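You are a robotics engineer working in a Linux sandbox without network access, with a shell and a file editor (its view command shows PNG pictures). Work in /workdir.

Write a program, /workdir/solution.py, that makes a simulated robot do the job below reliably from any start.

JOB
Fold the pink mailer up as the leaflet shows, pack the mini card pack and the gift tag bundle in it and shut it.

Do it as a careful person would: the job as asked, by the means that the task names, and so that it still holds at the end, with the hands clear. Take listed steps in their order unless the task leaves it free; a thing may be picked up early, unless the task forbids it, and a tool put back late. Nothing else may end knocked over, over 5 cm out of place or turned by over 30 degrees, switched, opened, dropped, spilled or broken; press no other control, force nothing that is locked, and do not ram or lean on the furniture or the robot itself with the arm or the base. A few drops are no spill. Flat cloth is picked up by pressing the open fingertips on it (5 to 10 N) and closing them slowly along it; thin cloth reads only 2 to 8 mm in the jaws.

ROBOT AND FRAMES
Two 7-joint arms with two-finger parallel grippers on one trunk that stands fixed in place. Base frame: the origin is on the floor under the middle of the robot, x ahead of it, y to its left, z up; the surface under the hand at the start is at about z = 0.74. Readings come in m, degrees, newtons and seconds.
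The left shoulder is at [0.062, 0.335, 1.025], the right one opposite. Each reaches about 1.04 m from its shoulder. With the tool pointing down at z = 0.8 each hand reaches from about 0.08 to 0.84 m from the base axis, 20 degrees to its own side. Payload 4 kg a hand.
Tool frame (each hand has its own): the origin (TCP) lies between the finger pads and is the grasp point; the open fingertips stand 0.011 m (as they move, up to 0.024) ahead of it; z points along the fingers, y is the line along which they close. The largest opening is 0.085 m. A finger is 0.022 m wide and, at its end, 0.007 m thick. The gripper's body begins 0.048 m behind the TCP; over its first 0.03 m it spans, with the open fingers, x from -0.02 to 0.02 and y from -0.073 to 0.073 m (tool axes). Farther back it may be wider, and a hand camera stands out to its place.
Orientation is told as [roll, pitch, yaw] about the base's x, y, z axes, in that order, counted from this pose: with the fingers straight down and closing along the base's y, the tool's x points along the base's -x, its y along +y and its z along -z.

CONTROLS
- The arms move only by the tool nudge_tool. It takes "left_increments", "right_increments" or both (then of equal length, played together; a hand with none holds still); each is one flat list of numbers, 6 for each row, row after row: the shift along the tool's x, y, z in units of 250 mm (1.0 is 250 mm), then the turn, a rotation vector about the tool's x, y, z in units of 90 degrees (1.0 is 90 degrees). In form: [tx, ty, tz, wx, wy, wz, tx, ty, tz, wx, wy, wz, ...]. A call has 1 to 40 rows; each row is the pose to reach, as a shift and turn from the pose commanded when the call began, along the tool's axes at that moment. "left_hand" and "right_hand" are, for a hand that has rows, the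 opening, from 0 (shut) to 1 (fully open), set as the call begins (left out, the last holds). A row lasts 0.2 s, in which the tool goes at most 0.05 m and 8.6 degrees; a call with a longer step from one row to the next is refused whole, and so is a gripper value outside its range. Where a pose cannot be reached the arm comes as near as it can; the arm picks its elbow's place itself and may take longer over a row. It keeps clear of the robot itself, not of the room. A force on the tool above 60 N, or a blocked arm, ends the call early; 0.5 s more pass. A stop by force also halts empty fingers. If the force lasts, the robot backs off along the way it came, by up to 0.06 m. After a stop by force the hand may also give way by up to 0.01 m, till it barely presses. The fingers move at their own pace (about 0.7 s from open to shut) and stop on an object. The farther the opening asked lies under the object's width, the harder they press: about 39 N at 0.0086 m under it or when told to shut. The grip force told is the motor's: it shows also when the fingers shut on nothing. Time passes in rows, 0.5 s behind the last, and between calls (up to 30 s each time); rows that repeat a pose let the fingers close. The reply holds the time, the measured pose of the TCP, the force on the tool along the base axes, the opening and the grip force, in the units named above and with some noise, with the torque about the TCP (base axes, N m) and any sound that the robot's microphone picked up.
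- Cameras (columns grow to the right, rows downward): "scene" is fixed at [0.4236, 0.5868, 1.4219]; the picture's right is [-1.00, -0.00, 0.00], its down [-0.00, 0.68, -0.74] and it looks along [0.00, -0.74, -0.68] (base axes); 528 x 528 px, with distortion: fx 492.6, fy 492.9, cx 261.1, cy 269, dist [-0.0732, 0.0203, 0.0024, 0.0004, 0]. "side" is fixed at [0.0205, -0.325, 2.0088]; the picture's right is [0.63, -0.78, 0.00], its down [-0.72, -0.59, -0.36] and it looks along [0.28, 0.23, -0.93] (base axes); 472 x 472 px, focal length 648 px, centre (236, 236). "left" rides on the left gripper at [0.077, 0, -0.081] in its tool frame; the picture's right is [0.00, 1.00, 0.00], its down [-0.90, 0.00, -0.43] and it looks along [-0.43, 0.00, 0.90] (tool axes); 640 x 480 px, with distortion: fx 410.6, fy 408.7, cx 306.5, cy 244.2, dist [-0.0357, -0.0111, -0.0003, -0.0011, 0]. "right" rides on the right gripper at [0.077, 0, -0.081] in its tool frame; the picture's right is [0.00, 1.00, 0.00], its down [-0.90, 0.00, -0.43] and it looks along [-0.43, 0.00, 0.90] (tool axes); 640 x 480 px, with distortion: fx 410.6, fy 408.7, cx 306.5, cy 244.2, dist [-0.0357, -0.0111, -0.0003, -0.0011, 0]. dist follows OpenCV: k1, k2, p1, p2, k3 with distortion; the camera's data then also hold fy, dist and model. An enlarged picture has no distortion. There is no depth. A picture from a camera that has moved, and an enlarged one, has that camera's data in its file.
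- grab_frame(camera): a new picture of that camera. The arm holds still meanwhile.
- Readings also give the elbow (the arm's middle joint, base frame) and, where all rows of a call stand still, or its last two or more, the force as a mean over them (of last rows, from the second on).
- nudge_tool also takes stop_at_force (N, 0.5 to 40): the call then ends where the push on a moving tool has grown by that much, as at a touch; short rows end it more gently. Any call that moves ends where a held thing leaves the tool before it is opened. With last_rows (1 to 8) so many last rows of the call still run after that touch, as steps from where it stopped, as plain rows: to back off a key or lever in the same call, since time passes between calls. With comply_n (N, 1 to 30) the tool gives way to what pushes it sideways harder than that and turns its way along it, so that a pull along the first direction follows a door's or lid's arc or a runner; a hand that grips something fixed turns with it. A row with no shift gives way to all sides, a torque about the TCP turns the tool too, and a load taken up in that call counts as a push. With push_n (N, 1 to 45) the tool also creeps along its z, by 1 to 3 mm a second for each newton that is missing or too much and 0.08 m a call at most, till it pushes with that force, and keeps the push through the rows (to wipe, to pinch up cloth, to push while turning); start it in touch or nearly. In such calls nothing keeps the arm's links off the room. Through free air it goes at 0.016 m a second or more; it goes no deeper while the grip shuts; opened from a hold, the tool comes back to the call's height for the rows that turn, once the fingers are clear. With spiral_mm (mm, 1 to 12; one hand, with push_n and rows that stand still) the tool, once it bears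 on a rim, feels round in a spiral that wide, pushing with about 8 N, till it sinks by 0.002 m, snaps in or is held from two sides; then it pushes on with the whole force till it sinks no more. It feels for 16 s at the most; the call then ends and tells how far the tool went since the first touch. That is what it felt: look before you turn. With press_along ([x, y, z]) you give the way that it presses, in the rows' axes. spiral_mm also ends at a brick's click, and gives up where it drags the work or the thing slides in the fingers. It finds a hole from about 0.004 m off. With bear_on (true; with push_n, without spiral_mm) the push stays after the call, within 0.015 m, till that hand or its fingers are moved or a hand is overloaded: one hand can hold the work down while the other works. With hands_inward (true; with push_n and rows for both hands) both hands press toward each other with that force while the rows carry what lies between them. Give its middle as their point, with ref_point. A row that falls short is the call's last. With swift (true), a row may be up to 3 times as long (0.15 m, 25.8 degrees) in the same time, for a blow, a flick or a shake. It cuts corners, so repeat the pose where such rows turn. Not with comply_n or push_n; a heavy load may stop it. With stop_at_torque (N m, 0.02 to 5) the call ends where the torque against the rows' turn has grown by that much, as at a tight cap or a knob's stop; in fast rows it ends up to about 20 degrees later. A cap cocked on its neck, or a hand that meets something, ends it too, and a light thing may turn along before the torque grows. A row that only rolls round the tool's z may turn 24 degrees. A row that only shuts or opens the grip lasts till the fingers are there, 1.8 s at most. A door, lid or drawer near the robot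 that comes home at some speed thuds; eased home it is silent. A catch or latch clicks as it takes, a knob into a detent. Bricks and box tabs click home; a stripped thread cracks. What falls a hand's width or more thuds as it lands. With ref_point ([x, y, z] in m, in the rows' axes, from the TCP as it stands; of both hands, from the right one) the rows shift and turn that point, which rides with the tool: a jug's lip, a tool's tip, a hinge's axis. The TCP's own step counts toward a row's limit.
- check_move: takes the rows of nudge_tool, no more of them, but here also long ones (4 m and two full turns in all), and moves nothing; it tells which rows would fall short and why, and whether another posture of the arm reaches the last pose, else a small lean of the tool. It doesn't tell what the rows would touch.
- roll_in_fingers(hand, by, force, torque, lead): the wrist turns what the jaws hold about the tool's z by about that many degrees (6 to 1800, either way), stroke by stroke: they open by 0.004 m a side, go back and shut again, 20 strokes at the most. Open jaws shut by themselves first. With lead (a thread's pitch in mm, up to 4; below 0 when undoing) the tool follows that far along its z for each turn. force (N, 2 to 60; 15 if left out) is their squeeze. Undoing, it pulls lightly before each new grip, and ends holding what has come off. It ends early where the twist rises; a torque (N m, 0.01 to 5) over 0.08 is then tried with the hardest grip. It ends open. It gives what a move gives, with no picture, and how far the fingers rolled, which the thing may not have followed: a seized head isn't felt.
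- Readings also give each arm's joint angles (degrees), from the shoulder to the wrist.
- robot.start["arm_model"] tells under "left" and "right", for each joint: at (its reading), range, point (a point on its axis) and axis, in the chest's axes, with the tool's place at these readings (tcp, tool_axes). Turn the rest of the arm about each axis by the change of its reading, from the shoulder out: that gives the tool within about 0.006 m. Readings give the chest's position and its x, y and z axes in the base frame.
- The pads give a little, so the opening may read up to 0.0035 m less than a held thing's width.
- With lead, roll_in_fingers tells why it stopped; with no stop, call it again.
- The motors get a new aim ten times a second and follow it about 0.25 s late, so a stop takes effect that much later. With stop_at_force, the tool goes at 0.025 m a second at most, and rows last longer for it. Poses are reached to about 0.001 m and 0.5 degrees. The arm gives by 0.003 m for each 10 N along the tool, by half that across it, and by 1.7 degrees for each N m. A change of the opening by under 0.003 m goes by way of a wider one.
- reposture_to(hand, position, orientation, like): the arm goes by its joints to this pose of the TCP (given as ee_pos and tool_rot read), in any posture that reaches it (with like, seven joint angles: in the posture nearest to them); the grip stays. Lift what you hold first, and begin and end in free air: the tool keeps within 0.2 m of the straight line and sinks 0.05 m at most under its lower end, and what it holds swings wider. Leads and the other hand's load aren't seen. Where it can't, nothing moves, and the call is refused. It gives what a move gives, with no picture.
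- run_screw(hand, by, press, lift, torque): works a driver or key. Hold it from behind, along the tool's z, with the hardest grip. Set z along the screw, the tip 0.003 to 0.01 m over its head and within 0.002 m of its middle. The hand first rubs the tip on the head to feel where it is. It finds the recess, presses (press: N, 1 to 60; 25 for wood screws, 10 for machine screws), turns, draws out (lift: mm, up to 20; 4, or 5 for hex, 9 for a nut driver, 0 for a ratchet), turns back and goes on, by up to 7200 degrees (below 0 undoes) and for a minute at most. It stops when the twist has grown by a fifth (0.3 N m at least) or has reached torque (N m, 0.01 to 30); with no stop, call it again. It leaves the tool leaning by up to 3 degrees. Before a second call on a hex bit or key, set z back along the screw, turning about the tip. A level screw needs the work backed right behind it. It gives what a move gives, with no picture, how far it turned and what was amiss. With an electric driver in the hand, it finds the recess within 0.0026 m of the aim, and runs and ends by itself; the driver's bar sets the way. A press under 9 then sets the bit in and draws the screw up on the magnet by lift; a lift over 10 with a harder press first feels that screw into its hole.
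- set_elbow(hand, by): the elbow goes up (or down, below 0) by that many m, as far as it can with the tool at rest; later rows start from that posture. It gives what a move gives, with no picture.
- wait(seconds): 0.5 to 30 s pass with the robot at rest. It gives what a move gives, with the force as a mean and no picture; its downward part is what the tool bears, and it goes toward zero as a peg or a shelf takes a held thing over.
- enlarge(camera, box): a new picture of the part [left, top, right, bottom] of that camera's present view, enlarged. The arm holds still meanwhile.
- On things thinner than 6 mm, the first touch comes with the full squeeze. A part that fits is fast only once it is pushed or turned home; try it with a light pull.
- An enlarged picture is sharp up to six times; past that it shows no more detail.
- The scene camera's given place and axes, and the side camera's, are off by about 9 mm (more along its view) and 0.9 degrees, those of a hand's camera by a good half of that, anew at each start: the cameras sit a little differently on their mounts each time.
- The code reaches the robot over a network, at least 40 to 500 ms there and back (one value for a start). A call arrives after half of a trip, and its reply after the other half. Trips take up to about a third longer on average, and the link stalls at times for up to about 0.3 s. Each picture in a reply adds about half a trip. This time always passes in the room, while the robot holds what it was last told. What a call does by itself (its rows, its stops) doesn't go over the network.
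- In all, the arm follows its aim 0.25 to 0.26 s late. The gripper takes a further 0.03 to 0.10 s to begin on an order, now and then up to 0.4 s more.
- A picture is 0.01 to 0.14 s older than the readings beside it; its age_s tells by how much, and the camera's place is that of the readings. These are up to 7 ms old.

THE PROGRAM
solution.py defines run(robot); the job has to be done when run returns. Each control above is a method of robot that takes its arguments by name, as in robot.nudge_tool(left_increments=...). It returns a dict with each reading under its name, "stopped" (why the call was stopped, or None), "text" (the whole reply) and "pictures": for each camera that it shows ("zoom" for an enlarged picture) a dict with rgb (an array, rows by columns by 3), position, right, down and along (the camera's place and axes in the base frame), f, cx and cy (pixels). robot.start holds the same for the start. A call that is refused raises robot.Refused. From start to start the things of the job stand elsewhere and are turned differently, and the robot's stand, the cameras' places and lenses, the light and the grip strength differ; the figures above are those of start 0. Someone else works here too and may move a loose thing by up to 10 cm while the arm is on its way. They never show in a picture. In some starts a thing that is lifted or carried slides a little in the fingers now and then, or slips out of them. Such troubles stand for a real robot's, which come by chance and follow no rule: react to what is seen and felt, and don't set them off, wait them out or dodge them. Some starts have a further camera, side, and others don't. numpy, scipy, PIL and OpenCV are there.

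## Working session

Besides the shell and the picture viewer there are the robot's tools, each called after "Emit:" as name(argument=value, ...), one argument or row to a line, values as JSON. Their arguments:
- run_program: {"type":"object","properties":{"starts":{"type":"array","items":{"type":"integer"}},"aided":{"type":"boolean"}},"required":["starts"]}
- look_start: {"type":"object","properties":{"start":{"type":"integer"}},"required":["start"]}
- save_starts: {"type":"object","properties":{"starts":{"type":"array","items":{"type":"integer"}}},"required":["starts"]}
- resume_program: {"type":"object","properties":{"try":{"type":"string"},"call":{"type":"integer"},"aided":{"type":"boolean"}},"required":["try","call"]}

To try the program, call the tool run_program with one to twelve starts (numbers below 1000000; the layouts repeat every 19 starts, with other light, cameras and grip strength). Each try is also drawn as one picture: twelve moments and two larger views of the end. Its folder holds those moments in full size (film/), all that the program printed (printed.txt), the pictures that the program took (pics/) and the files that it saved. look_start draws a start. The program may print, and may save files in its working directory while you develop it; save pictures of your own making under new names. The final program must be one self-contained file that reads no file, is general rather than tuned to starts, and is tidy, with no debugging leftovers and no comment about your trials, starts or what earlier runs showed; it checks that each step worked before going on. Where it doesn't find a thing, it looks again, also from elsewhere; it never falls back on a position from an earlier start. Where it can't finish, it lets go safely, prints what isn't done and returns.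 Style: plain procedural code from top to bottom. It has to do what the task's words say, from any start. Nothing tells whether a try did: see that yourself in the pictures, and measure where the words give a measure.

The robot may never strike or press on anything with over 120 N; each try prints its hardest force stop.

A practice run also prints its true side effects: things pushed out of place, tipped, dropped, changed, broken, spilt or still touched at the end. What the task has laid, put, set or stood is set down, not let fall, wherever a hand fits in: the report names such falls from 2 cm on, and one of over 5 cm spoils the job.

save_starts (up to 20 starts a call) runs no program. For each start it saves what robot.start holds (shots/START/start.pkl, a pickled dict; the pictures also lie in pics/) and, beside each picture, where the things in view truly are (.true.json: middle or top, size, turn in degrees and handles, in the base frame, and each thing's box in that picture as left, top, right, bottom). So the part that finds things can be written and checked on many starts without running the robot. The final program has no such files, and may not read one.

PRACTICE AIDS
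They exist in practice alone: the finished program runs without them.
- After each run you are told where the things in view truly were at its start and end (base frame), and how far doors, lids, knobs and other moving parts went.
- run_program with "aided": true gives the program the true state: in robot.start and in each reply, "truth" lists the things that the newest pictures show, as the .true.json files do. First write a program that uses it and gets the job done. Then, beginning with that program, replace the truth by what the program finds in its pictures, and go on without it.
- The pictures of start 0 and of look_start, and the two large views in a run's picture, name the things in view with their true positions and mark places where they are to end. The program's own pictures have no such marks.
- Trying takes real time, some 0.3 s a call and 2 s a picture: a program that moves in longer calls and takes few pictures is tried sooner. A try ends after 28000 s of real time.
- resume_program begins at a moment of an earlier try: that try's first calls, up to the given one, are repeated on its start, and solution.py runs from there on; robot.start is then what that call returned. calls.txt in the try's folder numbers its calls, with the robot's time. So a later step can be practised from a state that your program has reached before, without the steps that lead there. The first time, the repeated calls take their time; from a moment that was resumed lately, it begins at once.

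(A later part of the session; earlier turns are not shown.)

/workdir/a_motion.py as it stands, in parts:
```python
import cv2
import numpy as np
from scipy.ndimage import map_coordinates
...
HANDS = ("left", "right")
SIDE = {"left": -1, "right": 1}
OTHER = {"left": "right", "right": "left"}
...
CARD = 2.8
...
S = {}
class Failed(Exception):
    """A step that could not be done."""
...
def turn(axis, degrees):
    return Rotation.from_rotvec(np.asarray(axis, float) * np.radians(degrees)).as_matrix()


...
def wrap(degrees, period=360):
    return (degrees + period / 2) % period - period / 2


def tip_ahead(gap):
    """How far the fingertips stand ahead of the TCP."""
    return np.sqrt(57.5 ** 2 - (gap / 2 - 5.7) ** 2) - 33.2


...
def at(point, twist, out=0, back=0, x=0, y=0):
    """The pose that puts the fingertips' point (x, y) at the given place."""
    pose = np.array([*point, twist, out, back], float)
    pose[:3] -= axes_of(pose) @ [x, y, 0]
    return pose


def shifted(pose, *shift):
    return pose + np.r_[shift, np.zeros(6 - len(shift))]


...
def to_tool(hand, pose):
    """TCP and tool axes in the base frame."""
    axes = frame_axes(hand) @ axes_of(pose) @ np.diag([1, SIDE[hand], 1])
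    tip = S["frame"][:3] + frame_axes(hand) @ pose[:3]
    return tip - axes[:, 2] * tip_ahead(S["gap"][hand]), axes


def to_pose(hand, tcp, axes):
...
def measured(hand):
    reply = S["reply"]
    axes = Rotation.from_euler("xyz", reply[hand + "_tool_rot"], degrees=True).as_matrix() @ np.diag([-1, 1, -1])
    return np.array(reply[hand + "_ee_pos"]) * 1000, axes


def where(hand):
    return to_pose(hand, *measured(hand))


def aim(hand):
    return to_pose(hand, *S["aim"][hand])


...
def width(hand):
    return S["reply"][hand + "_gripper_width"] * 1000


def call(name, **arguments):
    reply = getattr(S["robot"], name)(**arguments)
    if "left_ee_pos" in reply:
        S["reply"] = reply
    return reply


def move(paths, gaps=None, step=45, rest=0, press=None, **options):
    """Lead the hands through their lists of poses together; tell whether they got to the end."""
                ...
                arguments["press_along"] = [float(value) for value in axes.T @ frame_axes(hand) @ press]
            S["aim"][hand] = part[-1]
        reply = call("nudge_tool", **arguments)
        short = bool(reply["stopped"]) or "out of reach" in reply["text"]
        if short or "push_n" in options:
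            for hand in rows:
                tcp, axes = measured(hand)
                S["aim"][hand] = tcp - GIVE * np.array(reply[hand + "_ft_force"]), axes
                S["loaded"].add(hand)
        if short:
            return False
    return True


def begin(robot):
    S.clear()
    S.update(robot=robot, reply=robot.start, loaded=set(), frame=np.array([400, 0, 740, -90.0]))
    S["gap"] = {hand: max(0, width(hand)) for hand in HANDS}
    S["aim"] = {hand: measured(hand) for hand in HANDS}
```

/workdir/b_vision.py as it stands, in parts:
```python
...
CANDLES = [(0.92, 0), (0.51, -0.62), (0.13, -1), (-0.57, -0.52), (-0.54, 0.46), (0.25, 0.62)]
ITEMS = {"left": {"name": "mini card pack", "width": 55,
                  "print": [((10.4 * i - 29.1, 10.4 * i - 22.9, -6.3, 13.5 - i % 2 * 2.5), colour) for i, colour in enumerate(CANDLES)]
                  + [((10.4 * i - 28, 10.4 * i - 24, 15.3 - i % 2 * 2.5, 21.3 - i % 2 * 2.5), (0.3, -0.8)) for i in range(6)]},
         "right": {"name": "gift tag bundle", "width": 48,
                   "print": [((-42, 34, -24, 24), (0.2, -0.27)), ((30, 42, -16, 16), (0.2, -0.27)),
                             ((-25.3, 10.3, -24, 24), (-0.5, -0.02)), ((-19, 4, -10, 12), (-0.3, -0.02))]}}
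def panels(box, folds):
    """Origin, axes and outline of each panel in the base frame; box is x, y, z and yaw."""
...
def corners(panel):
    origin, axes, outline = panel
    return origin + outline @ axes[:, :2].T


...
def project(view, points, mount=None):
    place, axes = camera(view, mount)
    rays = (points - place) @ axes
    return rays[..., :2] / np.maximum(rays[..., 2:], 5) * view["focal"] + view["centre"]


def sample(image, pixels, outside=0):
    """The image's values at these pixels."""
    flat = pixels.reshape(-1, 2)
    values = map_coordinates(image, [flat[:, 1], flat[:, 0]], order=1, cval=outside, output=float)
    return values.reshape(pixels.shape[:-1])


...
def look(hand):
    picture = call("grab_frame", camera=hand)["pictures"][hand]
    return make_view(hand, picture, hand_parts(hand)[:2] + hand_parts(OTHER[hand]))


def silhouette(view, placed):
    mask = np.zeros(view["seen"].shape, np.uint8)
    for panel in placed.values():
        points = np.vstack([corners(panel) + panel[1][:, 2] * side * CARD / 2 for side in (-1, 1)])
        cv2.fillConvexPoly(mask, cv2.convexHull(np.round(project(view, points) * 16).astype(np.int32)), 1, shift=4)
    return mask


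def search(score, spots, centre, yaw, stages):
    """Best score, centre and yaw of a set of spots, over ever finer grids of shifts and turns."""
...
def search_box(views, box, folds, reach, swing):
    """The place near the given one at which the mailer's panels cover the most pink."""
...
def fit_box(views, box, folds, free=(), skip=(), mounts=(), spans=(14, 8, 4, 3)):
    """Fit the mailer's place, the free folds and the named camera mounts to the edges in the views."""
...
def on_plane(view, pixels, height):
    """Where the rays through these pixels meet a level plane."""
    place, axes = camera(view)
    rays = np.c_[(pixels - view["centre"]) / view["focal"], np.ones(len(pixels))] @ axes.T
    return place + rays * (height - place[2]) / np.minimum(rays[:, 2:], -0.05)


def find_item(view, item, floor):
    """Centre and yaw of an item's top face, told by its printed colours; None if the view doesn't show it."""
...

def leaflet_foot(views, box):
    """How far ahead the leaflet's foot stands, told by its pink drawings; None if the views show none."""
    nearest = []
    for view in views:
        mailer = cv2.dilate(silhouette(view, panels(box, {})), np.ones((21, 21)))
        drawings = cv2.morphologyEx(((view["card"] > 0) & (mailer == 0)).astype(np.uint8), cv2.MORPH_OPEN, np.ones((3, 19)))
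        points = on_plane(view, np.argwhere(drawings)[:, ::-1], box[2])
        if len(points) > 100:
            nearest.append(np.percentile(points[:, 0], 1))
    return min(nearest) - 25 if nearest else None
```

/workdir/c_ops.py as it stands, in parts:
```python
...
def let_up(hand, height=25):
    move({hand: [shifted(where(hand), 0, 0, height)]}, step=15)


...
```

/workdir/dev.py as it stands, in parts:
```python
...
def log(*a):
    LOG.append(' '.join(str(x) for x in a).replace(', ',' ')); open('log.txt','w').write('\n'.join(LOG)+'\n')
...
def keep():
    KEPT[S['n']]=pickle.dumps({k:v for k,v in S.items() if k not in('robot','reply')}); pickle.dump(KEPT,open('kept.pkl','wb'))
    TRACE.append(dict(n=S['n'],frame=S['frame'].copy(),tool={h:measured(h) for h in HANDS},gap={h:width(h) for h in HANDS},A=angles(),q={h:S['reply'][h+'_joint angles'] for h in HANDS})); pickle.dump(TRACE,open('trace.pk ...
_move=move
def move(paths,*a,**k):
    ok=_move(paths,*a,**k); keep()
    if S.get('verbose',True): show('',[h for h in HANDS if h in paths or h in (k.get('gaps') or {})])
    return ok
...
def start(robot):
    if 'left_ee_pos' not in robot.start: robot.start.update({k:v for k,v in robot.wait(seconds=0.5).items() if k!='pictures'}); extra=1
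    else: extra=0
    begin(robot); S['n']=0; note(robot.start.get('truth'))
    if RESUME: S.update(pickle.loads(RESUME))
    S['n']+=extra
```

```bash
cd /workdir && python3 - <<'E'
s=open('a_motion.py').read()
s=s.replace('import cv2\n','import re\n\nimport cv2\n',1)
s=s.replace('''                S["loaded"].add(hand)
        if short:
            return False
    return True
''','''                S["loaded"].add(hand)
        slipped = re.search(r"row (\\d+).*left the tool", reply["text"])
        if slipped and not S["carrying"]:
            left = {hand: [to_pose(hand, *row) for row in rows[hand][first + int(slipped[1]) - 1:]] for hand in rows}
            return move(left, step=step, press=press, **options)
        if short:
            return False
    return True


def use_frame(frame):
    S["frame"] = np.array(frame, float)


def table_frame():
    use_frame([0, 0, S["box"][2], -90])


def over(hand, point, height, twist=0, out=0, back=0):
    """The pose above a point of the table, in the table's frame."""
    return np.array([-point[1] * SIDE[hand], point[0], height, twist, out, back], float)


def reposture(hand, pose, like):
    """Go to a pose by the joints, so that the arm is in a known posture."""
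    tcp, axes = to_tool(hand, pose)
    angles = Rotation.from_matrix(axes @ np.diag([-1, 1, -1])).as_euler("xyz", degrees=True)
    try:
        call("reposture_to", hand=hand, position=(tcp / 1000).tolist(), orientation=angles.tolist(), like=like)
    except S["robot"].Refused:
        return False
    S["aim"][hand] = measured(hand)
    S["loaded"].add(hand)
    return True
''')
s=s.replace('''frame=np.array([400, 0, 740, -90.0]))''','''carrying=False, folds={}, box=np.array([470, 80, 740, 0.0]),
             mount={hand: np.zeros(6) for hand in HANDS}, items={})
    table_frame()''')
open('a_motion.py','w').write(s)

s=open('b_vision.py').read()
a=s.index('def leaflet_foot')
s=s[:a]+'''def leaflet_foot(views, box):
    """How far ahead the leaflet's foot stands, told by its pink drawings; None if the views show none."""
    nearest = []
    for view in views:
        mailer = cv2.dilate(silhouette(view, panels(box, {})), np.ones((21, 21)))
        drawings = cv2.morphologyEx(((view["card"] > 0) & (mailer == 0)).astype(np.uint8), cv2.MORPH_OPEN, np.ones((5, 5)))
        for outline in cv2.findContours(drawings, cv2.RETR_EXTERNAL, cv2.CHAIN_APPROX_SIMPLE)[0]:
            points = on_plane(view, outline[:, 0], box[2])[:, :2].astype(np.float32)
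            if cv2.contourArea(points) > 700 and points[:, 0].min() > 550:
                nearest.append(points[:, 0].min())
    return min(nearest) - 25 if nearest else None


def mismatch(views, box, folds):
    """Pixels in which the views and the mailer's shape disagree, as a share of those that it covers."""
    placed, wrong, covered = panels(box, folds), 0, 1
    for view in views:
        mask = silhouette(view, placed) > 0
        near = np.zeros(mask.shape, np.uint8)
        bounds = box[:3] + np.mgrid[-230:231:460, -130:181:310, 0:121:120].reshape(3, -1).T @ turn(W, box[3]).T
        cv2.fillConvexPoly(near, cv2.convexHull(project(view, bounds).astype(np.int32)), 1)
        wrong += (mask & (view["card"] < 0)).sum() + (~mask & (near > 0) & (view["card"] > 0)).sum()
        covered += (mask & view["seen"]).sum()
    return wrong / covered
'''
open('b_vision.py','w').write(s)
E
cat > c_find.py <<'E'


# ---------------------------------------------------------------- finding things

READY = [-22, 16, -42, 92, 12, 76, 156]
LOOKOUT = np.array([175, 40, 185, 0, 20, 16.0])


def get_ready(hands=HANDS):
    """Bring hands high above the table, each to its own side and in the posture that the job starts from."""
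    table_frame()
    waiting = list(hands)
    for hand in list(hands) * 2:
        if hand in waiting and reposture(hand, np.array([230, 430, 290, 0, 0, 0.0]), READY):
            waiting.remove(hand)
    if waiting:
        raise Failed("the arms could not take their starting posture")


def survey():
    """Find the mailer, the items and the leaflet; where one is missed, look from elsewhere."""
    views, S["foot"] = [], None
    for spots in ([(230, 430, 290, 0, 0, 20), (150, 500, 290, 0, 0, 0)],
                  [(400, 450, 290, 40, 0, 20), (400, 560, 290, 40, 0, 0)],
                  [(130, 380, 290, 0, 0, 25), (130, 620, 290, 0, 0, 0)]):
        for spot in spots:
            move({hand: [spot] for hand in HANDS}, gaps={hand: 85 for hand in HANDS}, rest=1)
            views += [look(hand) for hand in HANDS]
        box, _, edges = fit_box(views[-4:], search_box(views[-4:], S["box"], {}, 240, 177), {})
        if edges < 80:
            continue
        S["box"], S["foot"] = box, leaflet_foot(views, box)
        for name, item in ITEMS.items():
            found = [place for place in (find_item(view, item, box[2]) for view in views) if place is not None]
            if found:
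                S["items"][name] = max(found, key=lambda place: place[4])
        if S["foot"] and len(S["items"]) == len(ITEMS):
            return
    raise Failed("the mailer, the leaflet or an item was not found")


def locate(hands, free=(), skip=(), pose=LOOKOUT):
    """Look at the mailer with these hands and bring its place and the free folds up to date."""
    for lift in (0, 60, 120):
        move({hand: [shifted(pose, 0, 0, lift)] for hand in hands}, gaps={hand: 85 for hand in hands}, rest=1)
        views = [look(hand) for hand in hands]
        box, folds = S["box"], dict(S["folds"])
        for reach in (12, 128):
            box = search_box(views, box, folds, reach, reach // 12 * 6)
            for name in free:
                angles = folds.get(name, 0) + np.array(sorted(range(-90, 91, 4), key=abs))
                folds[name] = min(angles, key=lambda angle: mismatch(views, box, {**folds, name: angle}))
            box, folds, edges = fit_box(views, box, folds, free, skip)
            if edges > 40 and mismatch(views, box, folds) < 0.15:
                S["box"], S["folds"] = box, folds
                use_frame(box)
                return views
    raise Failed("the mailer was lost from sight")


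def calibrate():
    """Find the table's height by touch, and the cameras' mounts from views all round the flat mailer."""
    for attempt in range(3):
        use_frame(S["box"])
        views = []
        for hand in HANDS:
            move({hand: [(110, 60, 240, 0, 0, 10)], OTHER[hand]: [(260, 20, 240, 0, 0, 0)]}, gaps={hand: 85}, rest=1)
            views.append(look(hand))
            for pose in (LOOKOUT, (30, 60, 170, 100, 0, 0), (60, 60, 230, 180, 0, 0)):
                move({hand: [pose]}, rest=1)
                views.append(look(hand))
            move({hand: [(260, 20, 240, 0, 0, 0)]})
        S["box"] = fit_box(views, search_box(views[:1], S["box"], {}, 112, 30), {}, mounts=HANDS, spans=(30, 20, 10, 5, 3, 3))[0]
        if max(mismatch([view], S["box"], {}) for view in views) < 0.05:
            use_frame(S["box"])
            return
        S["mount"] = {hand: np.zeros(6) for hand in HANDS}
    raise Failed("the views of the mailer did not agree")


# ---------------------------------------------------------------- the items

def hand_for(name):
    return "left" if S["items"][name][1] > 0 else "right"


def grip_twist(hand, yaw):
    """The twist at which the jaws close across an item."""
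    return (-SIDE[hand] * yaw - 25) % 180 + 25


def pick(name):
    """Grip an item from above and lift it just clear; returns the hand."""
    item = ITEMS[name]
    for attempt in range(6):
        table_frame()
        hand, place = hand_for(name), S["items"][name]
        above = over(hand, place, 125, grip_twist(hand, place[3]))
        move({hand: [np.r_[aim(hand)[:2], max(aim(hand)[2], 125), aim(hand)[3:]], above]}, gaps={hand: 85}, rest=1)
        seen = find_item(look(hand), item, S["box"][2])
        if seen is None or seen[4] < 0.7:
            seek(name)
            continue
        S["items"][name] = seen
        twist = above[3] + wrap(grip_twist(hand, seen[3]) - above[3], 180)
        if np.linalg.norm(seen[:2] - place[:2]) > 25 or abs(twist - above[3]) > 15:
            continue
        grip = at(over(hand, seen, 8)[:3], twist, x=-10)
        move({hand: [shifted(grip, 0, 0, 22)]}, gaps={hand: item["width"] + 26})
        if move({hand: [grip]}, step=6, stop_at_force=8):
            move({}, gaps={hand: item["width"] - 8}, rest=2)
            S["carrying"] = True
            if move({hand: [shifted(grip, 0, 0, 12)]}, step=10) and holds(hand, name):
                return hand
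        let_go(hand, name)
    raise Failed("the %s could not be picked up" % name)


def holds(hand, name):
    return abs(width(hand) - ITEMS[name]["width"] + 1) < 4


def let_go(hand, name, margin=20, way=(0, 0, 60)):
    S["carrying"] = False
    move({}, gaps={hand: ITEMS[name]["width"] + margin}, rest=1)
    move({hand: [shifted(aim(hand), *way)]}, step=25)


def seek(name):
    """Look for an item round where it was last seen, then over the whole table."""
    last = S["items"][name]
    for point in (last, last[:2] - [70, 0], (420, 330), (420, -330), (420, 100), (420, -100), (560, 280), (560, -280)):
        table_frame()
        hand = "left" if point[1] > 0 else "right"
        move({hand: [np.r_[aim(hand)[:2], 260, aim(hand)[3:]], over(hand, point, 260, 30, 0, 12)]}, gaps={hand: 85}, rest=1)
        seen = find_item(look(hand), ITEMS[name], S["box"][2])
        if seen is not None:
            S["items"][name] = seen
            return
        move({hand: [over(hand, (420, -300 * SIDE[hand]), 260, 30)]})
    raise Failed("the %s was not found" % name)


def clear_the_middle():
    """Set the items far enough aside for the mailer to be turned and folded."""
    for name in ITEMS:
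        for attempt in range(4):
            place = S["items"][name]
            if abs(place[1]) > 345:
                break
            hand = pick(name)
            goal = np.array([min(S["items"][name][0], S["foot"] - 150), -385 * SIDE[hand]])
            here = aim(hand)
            there = over(hand, goal, here[2], here[3])
            if move({hand: [there]}, step=30) and holds(hand, name):
                move({hand: [shifted(there, 0, 0, -20)]}, step=5, stop_at_force=4)
                S["items"][name][:2] = goal
                let_go(hand, name)
            else:
                let_go(hand, name)
                seek(name)
        else:
            raise Failed("the %s could not be set aside" % name)


# ---------------------------------------------------------------- moving the mailer

def on_card(box, points, margin=12):
    """Whether all these points lie well inside the panels that are flat on the table."""
    flat = [corners(panel) for panel in panels(np.zeros(4), S["folds"]).values()]
    mask = np.zeros((600, 600), np.uint8)
    for outline in flat:
        if outline[:, 2].max() < 5:
            cv2.fillConvexPoly(mask, np.int32(outline[:, :2] + 300), 1)
    mask = cv2.erode(cv2.morphologyEx(mask, cv2.MORPH_CLOSE, np.ones((7, 7))), np.ones((2 * margin + 1,) * 2))
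    return sample(mask, (points - box[:2]) @ turn(W, box[3])[:2, :2] + 300).min() > 0


def drag(pivot, shift, angle):
    """Press both hands on the mailer and draw it along; it follows them only in part."""
    box = S["box"]
    centre = box[:2] + turn(W, box[3])[:2, :2] @ pivot
    times = np.linspace(0, 1, 9)

    def spots(radius, phase, lead, share):
        return np.array([[centre + (t * share - lead) * shift
                          + turn(W, phase + angle * (t * share - 0.5))[:2, :2] @ [0, -SIDE[hand] * radius]
                          for t in times] for hand in HANDS])

    plans = [(radius, phase, lead) for radius in range(170, 60, -10) for phase in (0, 10, -10, 20, -20) for lead in (0.2, 0)]
    plan = next((plan for plan in plans if on_card(box, spots(*plan, 0.5).reshape(-1, 2))), plans[-1])
    paths = dict(zip(HANDS, spots(*plan, 1)))
    table_frame()
    move({hand: [over(hand, paths[hand][0], height, 20) for height in (60, 9)] for hand in HANDS}, gaps={hand: 0 for hand in HANDS})
    move({hand: [aim(hand)] for hand in HANDS}, rest=6, push_n=10)
    S["touch"] = np.mean([measured(hand)[0][2] - tip_ahead(0) for hand in HANDS]) - CARD
    move({hand: [over(hand, point, aim(hand)[2], 20) for point in paths[hand][1:]] for hand in HANDS}, step=12, push_n=10)
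    move({hand: [shifted(where(hand), 0, 0, 40)] for hand in HANDS}, step=20)
    S["box"] = np.array([0, 0, box[2], box[3] + angle / 2])
    S["box"][:2] = centre + shift * 0.66 - turn(W, S["box"][3])[:2, :2] @ pivot


def square_up():
    """Turn and slide the flat mailer till its lid points away from the robot, short of the leaflet."""
    pivot = np.array([0, 60.0])
    outline = np.vstack([corners(panel)[:, :2] for panel in panels(np.zeros(4), {}).values()]) - pivot
    for stroke in range(16):
        box = S["box"]
        centre = box[:2] + turn(W, box[3])[:2, :2] @ pivot
        error = wrap(-90 - box[3])
        angle = np.clip(error, -40, 40)
        ahead = np.array([outline @ turn(W, box[3] + t * angle)[0, :2] for t in (0.33, 0.67, 1)])
        shift = np.array([min(510, S["foot"] - 20 - ahead.max()), 0]) - centre
        if abs(error) < 3 and abs(shift[0]) < 10 and abs(shift[1]) < 20:
            return
        if np.linalg.norm(shift) > 55:
            angle = 0
        drag(pivot, shift / max(0.66, np.linalg.norm(shift) / 150), angle * 2)
        centre = S["box"][:2] + turn(W, S["box"][3])[:2, :2] @ pivot
        move({hand: [over(hand, centre - [0, 130 * SIDE[hand]], 250, 20, 0, 12)] for hand in HANDS},
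             gaps={hand: 85 for hand in HANDS}, rest=1)
        views = [look(hand) for hand in HANDS]
        S["box"] = fit_box(views, search_box(views, S["box"], {}, 128, 42), {})[0]
    raise Failed("the mailer could not be turned to face the robot")
E
python3 - <<'E'
s=open('/workdir/b_vision.py').read()
s=s.replace('''ITEMS = {"left": {"name": "mini card pack", "width": 55,''','''ITEMS = {"mini card pack": {"width": 55,''').replace('''"right": {"name": "gift tag bundle", "width": 48,''','''"gift tag bundle": {"width": 48,''')
open('/workdir/b_vision.py','w').write(s)
s=open('/workdir/dev.py').read()
s=s.replace("TRACE.append(dict(n=S['n'],","TRACE.append(dict(n=S['n'],box=S['box'].copy(),folds=dict(S['folds']),mount=dict(S['mount']),T=dict(T),")
s=s.replace("if S.get('verbose',True)","if S.get('verbose',False)")
s+='''
def true_box():
    P={'right inner wall':(183.1,0),'left inner wall':(-183.1,0),'right outer wall':(118,0),'left outer wall':(-118,0),'right wall top':(151,0),'left wall top':(-151,0),'back wall':(0,83.5),'lid':(0,165.4),'tuck flap':(0,243.6),'left back ear':(-108.6,82.1),'right back ear':(108.6,82.1),'pink mailer':(0,0),'left lid wing':(-98.6,166),'right lid wing':(98.6,166)}
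    a=[P[k] for k in P if k in T and T[k]['centre'][2]<0.7425]; b=[T[k]['centre'][:2] for k in P if k in T and T[k]['centre'][2]<0.7425]
    Q={'front wall':(0,-54),'back wall':(0,54),'right outer wall':(88.3,0),'left outer wall':(-88.3,0)}
    a+=[Q[k] for k in Q if k in T]; b+=[T[k]['pivot'][:2] for k in Q if k in T]
    if len(a)<2: return np.full(4,np.nan)
    a=np.array(a)@[1,1j]; b=np.array(b)@[1000,1000j]
    e=((b-b.mean())*np.conj(a-a.mean())).sum(); e/=abs(e); o=b.mean()-e*a.mean(); return np.array([o.real,o.imag,740,np.degrees(np.angle(e))])
def qs(): return ' '.join(h[0]+str(np.round(S['reply'][h+'_joint angles']).astype(int).tolist()) for h in HANDS)
def boxline():
    e=S['box']-true_box(); e[3]=wrap(e[3]); return f"box{S['box'].round(1).tolist()}"+(f" err{e[[0,1,3]].round(1).tolist()}" if T else '')
def traced(name,extra):
    f=globals()[name]
    def g(*a,**k):
        r=f(*a,**k); keep(); log(S['n'],f"{S['reply']['clock']:.0f}s",name,*[np.round(x,0).tolist() if not isinstance(x,(str,tuple,list)) else x for x in a],extra(r)); return r
    globals()[name]=g
traced('get_ready',lambda r:qs())
traced('survey',lambda r:f"{boxline()} foot {S['foot']:.0f} {[p.round(1).tolist() for p in S['items'].values()]}")
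traced('calibrate',lambda r:f"{boxline()} {[m.round(1).tolist() for m in S['mount'].values()]} {qs()}")
traced('square_up',lambda r:boxline()+' '+qs())
traced('drag',lambda r:f"touch {S['touch']:.1f} -> {S['box'].round().tolist()}")
traced('pick',lambda r:f"w{width(r):.1f} {where(r).round().tolist()} {qs()}")
traced('seek',lambda r:str(S['items']))
traced('locate',lambda r:f"{boxline()} mis {mismatch(r,S['box'],S['folds']):.3f} { {k:round(v) for k,v in S['folds'].items()} } true "+' '.join(f'{n}={v:.0f}' for n,v in angles().items() if abs(v)>0.9))
'''
open('/workdir/dev.py','w').write(s)
E
cat > e.py <<'E'
def run(robot):
    start(robot)
    get_ready(); survey(); clear_the_middle(); get_ready(); square_up(); get_ready(); calibrate(); locate(HANDS); log(qs())
E
./mk; cat lg
```

```text
#!/bin/bash
date +%T; cd /workdir; for d in $(ls -d runs/* | tail -${1:-1}); do echo $d; cat $d/log.txt; done
```

```bash
cd /workdir && python3 - <<'E'
s=open('c_find.py').read()
s=s.replace('''def calibrate():
    """Find the table's height by touch, and the cameras' mounts from views all round the flat mailer."""
''','''def feel_height(hand, point):
    """The height at which the shut fingers touch something, coming down on a point."""
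    move({hand: [(point[0], point[1], point[2] + 40, 0, 0, 0), (point[0], point[1], point[2] + 14, 0, 0, 0)]}, gaps={hand: 0})
    move({hand: [shifted(aim(hand), 0, 0, -30)]}, step=2, stop_at_force=3)
    height = where(hand)[2]
    let_up(hand, 40)
    return height


def calibrate():
    """Find the table's height by touch, and the cameras' mounts from views all round the flat mailer."""
    use_frame(S["box"])
    S["box"][2] += feel_height("right", (120, 0, CARD)) - CARD
''')
s=s.replace('''    S["touch"] = np.mean([measured(hand)[0][2] - tip_ahead(0) for hand in HANDS]) - CARD
''','')
open('c_find.py','w').write(s)
s=open('dev.py').read()
s=s.replace('''touch {S['touch']:.1f} -> ''','-> ')
open('dev.py','w').write(s)
E
./mk
```

```text
(no output)
```

Emit:
run_program(
  starts=[1,7,16,6],
  aided=true,
)

```text
start 1: the program ran to its end; ended at 153 s after 81 calls; force stops 0; side effects: none; picture: runs/046_start1/film.png
truly, at the start (base frame, m): pink mailer middle [0.524, 0.319, 0.741], turned -173.0 degrees; mini card pack middle [0.457, 0.49, 0.749], turned 171.0 degrees; pink mailer inside top [0.525, 0.315, 0.743], turned -173.0 degrees; gift tag bundle middle [0.38, -0.281, 0.749], turned 75.0 degrees; pink mailer front wall middle [0.514, 0.402, 0.741], turned to 0.0 degrees (shut 90.0, open 0.0); pink mailer right front ear middle [0.406, 0.387, 0.741], turned to -0.0 degrees (shut 90.0, open 0.0); pink mailer right lid wing middle [0.446, 0.142, 0.741], turned to 0.0 degrees (shut 90.0, open 0.0); pink mailer left front ear middle [0.622, 0.414, 0.741], turned to -0.0 degrees (shut 90.0, open 0.0); pink mailer right outer wall middle [0.407, 0.305, 0.741], turned to -0.0 degrees (shut 90.0, open 0.0); pink mailer tuck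 flap middle [0.554, 0.077, 0.741], turned to -0.0 degrees (shut 90.0, open 0.0); pink mailer right wall top middle [0.374, 0.301, 0.741], turned to 0.0 degrees (shut 90.0, open 0.0); pink mailer right back ear middle [0.426, 0.224, 0.741], turned to 0.0 degrees (shut 90.0, open 0.0); pink mailer left outer wall middle [0.641, 0.333, 0.741], turned to -0.0 degrees (shut 90.0, open 0.0); pink mailer lid middle [0.544, 0.155, 0.741], turned to -0.0 degrees (shut 90.0, open 0.0); pink mailer right inner wall middle [0.342, 0.297, 0.741], turned to 0.0 degrees (shut 90.0, open 0.0); pink mailer back wall middle [0.534, 0.236, 0.741], turned to -0.0 degrees (shut 90.0, open 0.0)
truly, at the end (base frame, m): pink mailer middle [0.43, 0.006, 0.742], turned -92.0 degrees; mini card pack middle [0.457, 0.49, 0.749], turned 171.0 degrees; pink mailer inside top [0.434, 0.006, 0.743], turned -92.0 degrees; gift tag bundle middle [0.375, -0.397, 0.749], turned 76.0 degrees; pink mailer right inner wall middle [0.423, -0.177, 0.742], turned to 0.1 degrees (shut 90.0, open 0.0); pink mailer left inner wall middle [0.437, 0.189, 0.742], turned to 0.0 degrees (shut 90.0, open 0.0); pink mailer right wall top middle [0.424, -0.145, 0.742], turned to 0.3 degrees (shut 90.0, open 0.0); pink mailer left wall top middle [0.436, 0.157, 0.742], turned to 0.3 degrees (shut 90.0, open 0.0); pink mailer right outer wall middle [0.426, -0.112, 0.741], turned to -0.0 degrees (shut 90.0, open 0.0); pink mailer left outer wall middle [0.434, 0.124, 0.742], turned to 0.0 degrees (shut 90.0, open 0.0); pink mailer right back ear middle [0.508, -0.106, 0.742], turned to 0.0 degrees (shut 90.0, open 0.0); pink mailer left back ear middle [0.516, 0.111, 0.742], turned to 0.0 degrees (shut 90.0, open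 0.0); pink mailer right front ear middle [0.344, -0.099, 0.742], turned to 0.1 degrees (shut 90.0, open 0.0); pink mailer left front ear middle [0.352, 0.118, 0.742], turned to 0.2 degrees (shut 90.0, open 0.0); pink mailer right lid wing middle [0.592, -0.099, 0.742], turned to 0.3 degrees (shut 90.0, open 0.0); pink mailer left lid wing middle [0.599, 0.098, 0.742], turned to 0.5 degrees (shut 90.0, open 0.0)
truly, parts that move: pink mailer front wall turns from 90 (shut) to 0 (open) degrees: 0 at the start, 0 to 0.2 on the way, 0.2 at the end; pink mailer right front ear turns from 90 (shut) to 0 (open) degrees: -0 at the start, -0 to 0.1 on the way, 0.1 at the end; pink mailer right lid wing turns from 90 (shut) to 0 (open) degrees: 0 at the start, 0 to 0.5 on the way, 0.3 at the end; pink mailer left front ear turns from 90 (shut) to 0 (open) degrees: -0 at the start, -0 to 0.2 on the way, 0.2 at the end; pink mailer right outer wall turns from 90 (shut) to 0 (open) degrees: -0 at the start, -0 to 0.1 on the way, -0 at the end; pink mailer tuck flap turns from 90 (shut) to 0 (open) degrees: -0 at the start, -0 to 0.4 on the way, 0 at the end; pink mailer right wall top turns from 90 (shut) to 0 (open) degrees: 0 at the start, 0 to 0.3 on the way, 0.3 at the end; pink mailer right back ear turns from 90 (shut) to 0 (open) degrees: 0 at the start, 0 to 0.4 on the way, 0 at the end

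start 7: the program crashed; ended at 183 s after 95 calls; force stops 0; side effects: none; picture: runs/046_start7/film.png
truly, at the start (base frame, m): pink mailer middle [0.454, -0.117, 0.741], turned 3.0 degrees; mini card pack middle [0.352, 0.236, 0.749], turned -10.0 degrees; pink mailer inside top [0.453, -0.113, 0.743], turned 3.0 degrees; gift tag bundle middle [0.465, -0.33, 0.749], turned 97.0 degrees; pink mailer lid middle [0.445, 0.049, 0.741], turned to -0.0 degrees (shut 90.0, open 0.0); pink mailer tuck flap middle [0.441, 0.127, 0.741], turned to -0.0 degrees (shut 90.0, open 0.0); pink mailer right lid wing middle [0.543, 0.054, 0.741], turned to 0.0 degrees (shut 90.0, open 0.0); pink mailer back wall middle [0.449, -0.033, 0.741], turned to -0.0 degrees (shut 90.0, open 0.0); pink mailer front wall middle [0.458, -0.2, 0.741], turned to 0.0 degrees (shut 90.0, open 0.0); pink mailer left lid wing middle [0.346, 0.044, 0.741], turned to 0.0 degrees (shut 90.0, open 0.0); pink mailer left front ear middle [0.349, -0.204, 0.741], turned to -0.0 degrees (shut 90.0, open 0.0); pink mailer right back ear middle [0.558, -0.029, 0.741], turned to 0.0 degrees (shut 90.0, open 0.0); pink mailer left back ear middle [0.341, -0.04, 0.741], turned to 0.0 degrees (shut 90.0, open 0.0); pink mailer right front ear middle [0.566, -0.193, 0.741], turned to -0.0 degrees (shut 90.0, open 0.0); pink mailer right outer wall middle [0.571, -0.11, 0.741], turned to -0.0 degrees (shut 90.0, open 0.0); pink mailer left outer wall middle [0.336, -0.123, 0.741], turned to -0.0 degrees (shut 90.0, open 0.0)
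truly, at the end (base frame, m): pink mailer middle [0.376, 0.003, 0.742], turned -92.0 degrees; mini card pack middle [0.341, 0.388, 0.749], turned -10.0 degrees; pink mailer inside top [0.38, 0.003, 0.743], turned -92.0 degrees; gift tag bundle middle [0.466, -0.391, 0.749], turned 97.0 degrees; pink mailer right inner wall middle [0.369, -0.18, 0.742], turned to 0.0 degrees (shut 90.0, open 0.0); pink mailer left inner wall middle [0.383, 0.186, 0.742], turned to 0.0 degrees (shut 90.0, open 0.0); pink mailer right wall top middle [0.371, -0.148, 0.742], turned to 0.4 degrees (shut 90.0, open 0.0); pink mailer left wall top middle [0.382, 0.154, 0.742], turned to 0.3 degrees (shut 90.0, open 0.0); pink mailer right outer wall middle [0.372, -0.115, 0.741], turned to -0.0 degrees (shut 90.0, open 0.0); pink mailer left outer wall middle [0.381, 0.121, 0.742], turned to 0.0 degrees (shut 90.0, open 0.0); pink mailer left back ear middle [0.462, 0.109, 0.742], turned to 0.0 degrees (shut 90.0, open 0.0); pink mailer right back ear middle [0.454, -0.108, 0.742], turned to 0.0 degrees (shut 90.0, open 0.0); pink mailer right front ear middle [0.29, -0.102, 0.742], turned to 0.4 degrees (shut 90.0, open 0.0); pink mailer left front ear middle [0.298, 0.115, 0.742], turned to 0.8 degrees (shut 90.0, open 0.0); pink mailer left lid wing middle [0.546, 0.095, 0.742], turned to 0.5 degrees (shut 90.0, open 0.0); pink mailer right lid wing middle [0.538, -0.102, 0.742], turned to 0.4 degrees (shut 90.0, open 0.0)
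truly, parts that move: pink mailer lid turns from 90 (shut) to 0 (open) degrees: -0 at the start, -0 to 0.1 on the way, -0 at the end; pink mailer tuck flap turns from 90 (shut) to 0 (open) degrees: -0 at the start, -0 to 0.3 on the way, 0.3 at the end; pink mailer right lid wing turns from 90 (shut) to 0 (open) degrees: 0 at the start, 0 to 0.4 on the way, 0.4 at the end; pink mailer back wall turns from 90 (shut) to 0 (open) degrees: -0 at the start, -0.1 to 0.1 on the way, 0 at the end; pink mailer front wall turns from 90 (shut) to 0 (open) degrees: 0 at the start, 0 to 0.1 on the way, 0.1 at the end; pink mailer left lid wing turns from 90 (shut) to 0 (open) degrees: 0 at the start, 0 to 0.6 on the way, 0.5 at the end; pink mailer left front ear turns from 90 (shut) to 0 (open) degrees: -0 at the start, -0 to 0.9 on the way, 0.8 at the end; pink mailer right back ear turns from 90 (shut) to 0 (open) degrees: 0 at the start, -0.1 to 0.3 on the way, 0 at the end
Traceback (most recent call last):
  File "solution.py", line 997, in run
    get_ready(); survey(); clear_the_middle(); get_ready(); square_up(); get_ready(); calibrate(); locate(HANDS); log(qs())
                                                                                      ~~~~~~~~~^^
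  File "solution.py", line 985, in g
    r=f(*a,**k); keep(); log(S['n'],f"{S['reply']['clock']:.0f}s",name,*[np.round(x,0).tolist() if not isinstance(x,(str,tuple,list)) else x for x in a],extra(r)); return r
  File "solution.py", line 542, in calibrate
    S["box"] = fit_box(views, search_box(views[:1], S["box"], {}, 112, 30), {}, mounts=HANDS, spans=(30, 20, 10, 5, 3, 3))[0]
               ~~~~~~~^^^^^^^^^^^^^^^^^^^^^^^^^^^^^^^^^^^^^^^^^^^^^^^^^^^^^^^^^^^^^^^^^^^^^^^^^^^^^^^^^^^^^^^^^^^^^^^^^^^^
  File "solution.py", line 392, in fit_box
    edges = [(view, find_edges(view, placed, names, span)) for view in views]
                    ~~~~~~~~~~^^^^^^^^^^^^^^^^^^^^^^^^^^^
  File "solution.py", line 365, in find_edges
    found.append((name, points[i], pixels[i] + normals[i] * np.average(offsets[k - 1:k + 4], weights=weights), normals[i]))
                                                            ~~~~~~~~~~^^^^^^^^^^^^^^^^^^^^^^^^^^^^^^^^^^^^^^^
ZeroDivisionError: Weights sum to zero, can't be normalized

start 16: the program ran to its end; ended at 119 s after 70 calls; force stops 0; side effects: none; picture: runs/046_start16/film.png
truly, at the start (base frame, m): pink mailer middle [0.369, 0.012, 0.741], turned -112.0 degrees; mini card pack middle [0.339, 0.274, 0.749], turned 179.0 degrees; pink mailer inside top [0.373, 0.01, 0.743], turned -112.0 degrees; gift tag bundle middle [0.44, -0.302, 0.749], turned 82.0 degrees; pink mailer left inner wall middle [0.439, 0.181, 0.741], turned to 0.0 degrees (shut 90.0, open 0.0); pink mailer right back ear middle [0.404, -0.12, 0.741], turned to 0.0 degrees (shut 90.0, open 0.0); pink mailer right lid wing middle [0.485, -0.143, 0.741], turned to 0.0 degrees (shut 90.0, open 0.0); pink mailer left wall top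 middle [0.427, 0.151, 0.741], turned to 0.0 degrees (shut 90.0, open 0.0); pink mailer left outer wall middle [0.414, 0.121, 0.741], turned to -0.0 degrees (shut 90.0, open 0.0); pink mailer left back ear middle [0.487, 0.081, 0.741], turned to 0.0 degrees (shut 90.0, open 0.0); pink mailer right wall top middle [0.312, -0.128, 0.741], turned to 0.0 degrees (shut 90.0, open 0.0); pink mailer right outer wall middle [0.324, -0.098, 0.741], turned to -0.0 degrees (shut 90.0, open 0.0); pink mailer right inner wall middle [0.299, -0.158, 0.741], turned to 0.0 degrees (shut 90.0, open 0.0); pink mailer back wall middle [0.447, -0.02, 0.741], turned to -0.0 degrees (shut 90.0, open 0.0); pink mailer lid middle [0.522, -0.051, 0.741], turned to -0.0 degrees (shut 90.0, open 0.0); pink mailer left front ear middle [0.335, 0.143, 0.741], turned to -0.0 degrees (shut 90.0, open 0.0)
truly, at the end (base frame, m): pink mailer middle [0.337, 0.006, 0.742], turned -93.0 degrees; mini card pack middle [0.327, 0.384, 0.749], turned 179.0 degrees; pink mailer inside top [0.341, 0.005, 0.743], turned -93.0 degrees; gift tag bundle middle [0.446, -0.394, 0.749], turned 81.0 degrees; pink mailer right inner wall middle [0.328, -0.177, 0.742], turned to -0.0 degrees (shut 90.0, open 0.0); pink mailer right wall top middle [0.33, -0.145, 0.742], turned to 0.4 degrees (shut 90.0, open 0.0); pink mailer left inner wall middle [0.347, 0.188, 0.742], turned to -0.0 degrees (shut 90.0, open 0.0); pink mailer left wall top middle [0.345, 0.156, 0.742], turned to 0.5 degrees (shut 90.0, open 0.0); pink mailer right outer wall middle [0.331, -0.112, 0.741], turned to -0.0 degrees (shut 90.0, open 0.0); pink mailer right back ear middle [0.414, -0.107, 0.742], turned to 0.0 degrees (shut 90.0,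 open 0.0); pink mailer left outer wall middle [0.343, 0.123, 0.741], turned to -0.0 degrees (shut 90.0, open 0.0); pink mailer left back ear middle [0.425, 0.11, 0.742], turned to -0.0 degrees (shut 90.0, open 0.0); pink mailer right front ear middle [0.25, -0.099, 0.742], turned to 0.0 degrees (shut 90.0, open 0.0); pink mailer right lid wing middle [0.498, -0.101, 0.742], turned to 0.1 degrees (shut 90.0, open 0.0); pink mailer left front ear middle [0.261, 0.118, 0.742], turned to 0.1 degrees (shut 90.0, open 0.0); pink mailer left lid wing middle [0.508, 0.096, 0.742], turned to 0.1 degrees (shut 90.0, open 0.0)
truly, parts that move: pink mailer left inner wall turns from 90 (shut) to 0 (open) degrees: 0 at the start, 0 to 0 on the way, -0 at the end; pink mailer right back ear turns from 90 (shut) to 0 (open) degrees: 0 at the start, -0.1 to 0 on the way, 0 at the end; pink mailer right lid wing turns from 90 (shut) to 0 (open) degrees: 0 at the start, 0 to 0.1 on the way, 0.1 at the end; pink mailer left wall top turns from 90 (shut) to 0 (open) degrees: 0 at the start, 0 to 0.5 on the way, 0.5 at the end; pink mailer left outer wall turns from 90 (shut) to 0 (open) degrees: -0 at the start, -0 to -0 on the way, -0 at the end; pink mailer left back ear turns from 90 (shut) to 0 (open) degrees: 0 at the start, -0.1 to 0.1 on the way, -0 at the end; pink mailer right wall top turns from 90 (shut) to 0 (open) degrees: 0 at the start, 0 to 0.4 on the way, 0.4 at the end; pink mailer right outer wall turns from 90 (shut) to 0 (open) degrees: -0 at the start, -0 to -0 on the way, -0 at the end

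start 6: the program ran to its end; ended at 148 s after 84 calls; force stops 0; side effects: none; picture: runs/046_start6/film.png
truly, at the start (base frame, m): pink mailer middle [0.567, 0.046, 0.741], turned 148.0 degrees; mini card pack middle [0.531, 0.316, 0.749], turned -36.0 degrees; pink mailer inside top [0.565, 0.042, 0.743], turned 148.0 degrees; gift tag bundle middle [0.65, -0.243, 0.749], turned -145.0 degrees; pink mailer right front ear middle [0.519, 0.173, 0.741], turned to -0.0 degrees (shut 90.0, open 0.0); pink mailer right inner wall middle [0.412, 0.144, 0.741], turned to 0.0 degrees (shut 90.0, open 0.0); pink mailer right wall top middle [0.44, 0.127, 0.741], turned to 0.0 degrees (shut 90.0, open 0.0); pink mailer right outer wall middle [0.467, 0.109, 0.741], turned to -0.0 degrees (shut 90.0, open 0.0); pink mailer tuck flap middle [0.437, -0.16, 0.741], turned to -0.0 degrees (shut 90.0, open 0.0); pink mailer left lid wing middle [0.561, -0.147, 0.741], turned to 0.0 degrees (shut 90.0, open 0.0); pink mailer front wall middle [0.612, 0.116, 0.741], turned to 0.0 degrees (shut 90.0, open 0.0); pink mailer lid middle [0.478, -0.094, 0.741], turned to -0.0 degrees (shut 90.0, open 0.0); pink mailer right back ear middle [0.431, 0.035, 0.741], turned to 0.0 degrees (shut 90.0, open 0.0); pink mailer left back ear middle [0.615, -0.082, 0.741], turned to 0.0 degrees (shut 90.0, open 0.0); pink mailer back wall middle [0.522, -0.025, 0.741], turned to -0.0 degrees (shut 90.0, open 0.0); pink mailer right lid wing middle [0.395, -0.042, 0.741], turned to 0.0 degrees (shut 90.0, open 0.0)
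truly, at the end (base frame, m): pink mailer middle [0.448, 0.003, 0.742], turned -92.0 degrees; mini card pack middle [0.525, 0.39, 0.749], turned -36.0 degrees; pink mailer inside top [0.452, 0.003, 0.743], turned -92.0 degrees; gift tag bundle middle [0.643, -0.387, 0.749], turned -146.0 degrees; pink mailer right inner wall middle [0.44, -0.18, 0.742], turned to 0.0 degrees (shut 90.0, open 0.0); pink mailer right wall top middle [0.441, -0.147, 0.742], turned to 0.2 degrees (shut 90.0, open 0.0); pink mailer left inner wall middle [0.456, 0.186, 0.742], turned to 0.0 degrees (shut 90.0, open 0.0); pink mailer left wall top middle [0.454, 0.154, 0.742], turned to 0.3 degrees (shut 90.0, open 0.0); pink mailer right outer wall middle [0.443, -0.115, 0.741], turned to -0.0 degrees (shut 90.0, open 0.0); pink mailer right back ear middle [0.525, -0.109, 0.742], turned to 0.0 degrees (shut 90.0, open 0.0); pink mailer left outer wall middle [0.453, 0.121, 0.742], turned to 0.0 degrees (shut 90.0, open 0.0); pink mailer left back ear middle [0.535, 0.108, 0.742], turned to 0.0 degrees (shut 90.0, open 0.0); pink mailer right front ear middle [0.361, -0.102, 0.742], turned to 0.2 degrees (shut 90.0, open 0.0); pink mailer left front ear middle [0.371, 0.115, 0.742], turned to 0.1 degrees (shut 90.0, open 0.0); pink mailer right lid wing middle [0.609, -0.102, 0.742], turned to 0.3 degrees (shut 90.0, open 0.0); pink mailer left lid wing middle [0.618, 0.095, 0.742], turned to 0.3 degrees (shut 90.0, open 0.0)
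truly, parts that move: pink mailer right front ear turns from 90 (shut) to 0 (open) degrees: -0 at the start, -0 to 0.2 on the way, 0.2 at the end; pink mailer right inner wall turns from 90 (shut) to 0 (open) degrees: 0 at the start, 0 to 0 on the way, 0 at the end; pink mailer right wall top turns from 90 (shut) to 0 (open) degrees: 0 at the start, 0 to 0.2 on the way, 0.2 at the end; pink mailer right outer wall turns from 90 (shut) to 0 (open) degrees: -0 at the start, -0 to -0 on the way, -0 at the end; pink mailer tuck flap turns from 90 (shut) to 0 (open) degrees: -0 at the start, -0 to 0.3 on the way, 0.3 at the end; pink mailer left lid wing turns from 90 (shut) to 0 (open) degrees: 0 at the start, 0 to 0.3 on the way, 0.3 at the end; pink mailer front wall turns from 90 (shut) to 0 (open) degrees: 0 at the start, 0 to 0 on the way, 0 at the end; pink mailer lid turns from 90 (shut) to 0 (open) degrees: -0 at the start, -0 to -0 on the way, -0 at the end
```

```bash
cd /workdir && ./lg 4 | cut -c1-230
```

```text
04:48:10
runs/046_start1
2 20s get_ready l[-18 16 -42 94 10 75 154] r[-19 16 -43 94 11 75 154]
8 23s survey box[517.6 315.9 740.0 -173.2] err[-6.5 -3.1 -0.1] foot 717 [[451.3 488.0 758.0 170.5 0.9] [375.9 -284.0 758.0 76.0 0.9]]
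14 36s pick gift tag bundle w48.0 [270.0 381.0 21.0 104.0 0.0 -0.0] l[-2 29 -41 77 19 81 142] r[3 31 -10 128 14 21 51]
   ! 16 ['stopped in row 5 (right hand): the force on the ']
20 48s get_ready l[-19 16 -44 94 11 75 154] r[-19 15 -44 93 11 76 154]
24 59s drag [0.0 60.0] [-13.0 -149.0] 0 -> [509.0 217.0 740.0 -173.0]
31 70s drag [0.0 60.0] [-20.0 -149.0] 0 -> [502.0 111.0 740.0 -174.0]
38 83s drag [0.0 60.0] [-11.0 -67.0] 80.0 -> [459.0 41.0 740.0 -134.0]
45 96s drag [0.0 60.0] [-46.0 -13.0] 80.0 -> [420.0 1.0 740.0 -91.0]
52 106s drag [0.0 60.0] [7.0 -11.0] -11.0 -> [424.0 -0.0 740.0 -90.0]
55 107s square_up box[425.7 4.3 740.0 -91.9] err[-4.3 -1.6 0.3] l[3 36 -35 71 14 88 123] r[0 38 -43 71 18 88 120]
57 113s get_ready l[-19 16 -44 94 11 75 153] r[-19 16 -44 94 11 75 153]
   ! 59 ['stopped in row 10 (right hand): the force on the']
78 150s calibrate box[430.4 6.3 740.0 -92.7] err[0.4 0.4 -0.5] [[-0.9 5.6 5.8 -0.2 0.5 0.6] [4.3 -0.2 5.6 -0.4 -0.6 0.6]] l[-12 18 -28 98 9 66 164] r[-10 16 -27 101 8 65 159]
81 153s locate ('left' 'right') box[430.3 6.1 740.0 -92.7] err[0.4 0.2 -0.5] mis 0.014 {} true 
l[-17 40 -38 85 1 73 166] r[-14 36 -31 90 -6 69 166]
runs/046_start16
2 3s get_ready l[-19 16 -44 94 11 75 153] r[-19 16 -44 94 11 75 154]
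8 6s survey box[371.6 12.3 740.0 -112.6] err[2.4 0.6 -0.2] foot 633 [[338.0 267.0 758.0 178.5 0.9] [440.0 -301.0 758.0 81.5 1.0]]
14 21s pick mini card pack w54.2 [280.0 349.0 20.0 179.0 0.0 0.0] l[8 29 -2 135 2 16 -11] r[-2 29 -41 76 19 82 142]
   ! 16 ['stopped in row 5 (left hand): the force on the t']
24 36s pick gift tag bundle w48.0 [292.0 450.0 22.0 99.0 -0.0 -0.0] l[-17 22 -7 134 6 24 6] r[-2 36 -11 116 13 29 63]
   ! 26 ['stopped in row 5 (right hand): the force on the ']
30 54s get_ready l[-19 16 -44 94 11 75 153] r[-20 16 -44 93 11 76 154]
34 63s drag [0.0 60.0] [-49.0 16.0] 45.0 -> [335.0 0.0 740.0 -90.0]
41 72s drag [0.0 60.0] [1.0 4.0] -13.0 -> [339.0 -0.0 740.0 -90.0]
44 74s square_up box[338.9 5.3 740.0 -92.9] err[1.6 -0.4 -0.0] l[-1 28 -42 88 11 81 119] r[-2 28 -44 87 12 81 117]
46 80s get_ready l[-20 16 -45 94 12 75 153] r[-19 16 -44 94 11 75 153]
   ! 48 ['stopped in row 10 (right hand): the force on the']
67 115s calibrate box[337.6 5.6 740.1 -92.3] err[0.3 -0.0 0.6] [[4.5 -1.2 2.9 -0.2 0.5 -0.5] [-3.3 -1.7 -1.8 -0.3 0.4 -0.9]] l[-4 6 -18 112 2 63 168] r[1 2 -14 115 1 63 162]
70 118s locate ('left' 'right') box[337.7 6.3 740.1 -92.4] err[0.4 0.7 0.5] mis 0.014 {} true 
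l[-13 27 -28 103 -11 66 175] r[-10 24 -22 108 -16 62 175]
runs/046_start6
2 3s get_ready l[-19 16 -44 94 11 75 153] r[-19 15 -44 94 11 75 154]
8 6s survey box[568.1 46.3 740.0 147.8] err[1.1 0.5 0.2] foot 831 [[530.6 314.5 758.0 -36.0 0.9] [657.8 -242.1 758.0 -145.5 0.8]]
14 21s pick mini card pack w54.2 [310.0 542.0 21.0 143.0 -0.0 -0.0] l[1 42 -2 98 3 39 32] r[-2 29 -41 76 18 81 142]
   ! 16 ['stopped in row 5 (left hand): the force on the t']
24 36s pick gift tag bundle w48.0 [242.0 653.0 16.0 146.0 0.0 1.0] l[-9 38 -4 98 4 44 40] r[7 55 -2 70 2 56 25]
   ! 26 ['stopped in row 5 (right hand): the force on the ']
30 55s get_ready l[-19 15 -43 93 11 76 154] r[-19 15 -44 93 11 76 154]
34 66s drag [0.0 60.0] [-40.0 7.0] 80.0 -> [502.0 59.0 740.0 188.0]
41 79s drag [0.0 60.0] [-34.0 -6.0] 80.0 -> [465.0 40.0 740.0 -132.0]
48 91s drag [0.0 60.0] [-14.0 0.0] 60.0 -> [450.0 -0.0 740.0 -90.0]
55 102s drag [0.0 60.0] [7.0 -4.0] -16.0 -> [450.0 -0.0 740.0 -90.0]
58 104s square_up box[450.3 1.9 740.0 -91.8] err[2.3 -1.4 0.6] l[2 41 -40 65 18 91 122] r[2 41 -40 64 18 92 122]
60 109s get_ready l[-20 16 -45 94 12 75 153] r[-19 16 -44 94 11 75 153]
   ! 62 ['stopped in row 10 (right hand): the force on the']
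81 145s calibrate box[448.4 3.3 739.9 -92.9] err[0.6 0.1 -0.4] [[-0.2 2.1 0.2 0.2 -0.0 0.6] [-0.6 -5.0 5.7 0.2 -0.1 0.6]] l[-14 22 -32 94 12 68 161] r[-12 19 -29 97 10 66 158]
84 148s locate ('left' 'right') box[448.3 3.4 739.9 -92.9] err[0.4 0.1 -0.4] mis 0.014 {} true 
l[-16 42 -38 80 2 75 165] r[-14 38 -32 87 -5 69 165]
runs/046_start7
2 10s get_ready l[-19 16 -43 94 11 75 154] r[-18 16 -42 94 11 75 154]
8 14s survey box[456.4 -117.6 740.0 3.0] err[2.9 -0.9 -0.0] foot 672 [[352.1 240.4 758.0 -9.5 0.9] [465.7 -330.2 758.0 97.5 0.9]]
14 30s pick mini card pack w54.4 [234.0 357.0 21.0 170.0 0.0 -0.0] l[16 30 -3 131 4 19 -12] r[-2 28 -40 78 18 80 143]
   ! 16 ['stopped in row 5 (left hand): the force on the t']
24 47s pick gift tag bundle w47.8 [323.0 465.0 19.0 83.0 0.0 -0.0] l[-17 23 -8 133 8 25 12] r[-8 37 -13 114 15 30 82]
   ! 26 ['stopped in row 5 (right hand): the force on the ']
30 64s get_ready l[-19 16 -44 93 11 75 153] r[-20 15 -44 93 11 76 153]
34 73s drag [0.0 60.0] [-10.0 87.0] 0 -> [450.0 -60.0 740.0 3.0]
41 87s drag [0.0 60.0] [-1.0 -12.0] -80.0 -> [410.0 -48.0 740.0 -38.0]
48 100s drag [0.0 60.0] [-30.0 6.0] -80.0 -> [377.0 -16.0 740.0 -75.0]
55 113s drag [0.0 60.0] [-25.0 16.0] -60.0 -> [375.0 -0.0 740.0 -90.0]
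62 124s drag [0.0 60.0] [3.0 -1.0] 16.0 -> [378.0 -0.0 740.0 -90.0]
69 135s drag [0.0 60.0] [3.0 -0.0] -8.0 -> [380.0 -0.0 740.0 -90.0]
72 137s square_up box[379.1 1.5 740.0 -92.3] err[2.9 -1.5 -0.2] l[-3 34 -47 81 16 84 116] r[1 32 -39 80 12 84 121]
74 143s get_ready l[-20 16 -44 94 11 75 153] r[-20 16 -46 94 12 75 152]
   ! 76 ['stopped in row 10 (right hand): the force on the']
```

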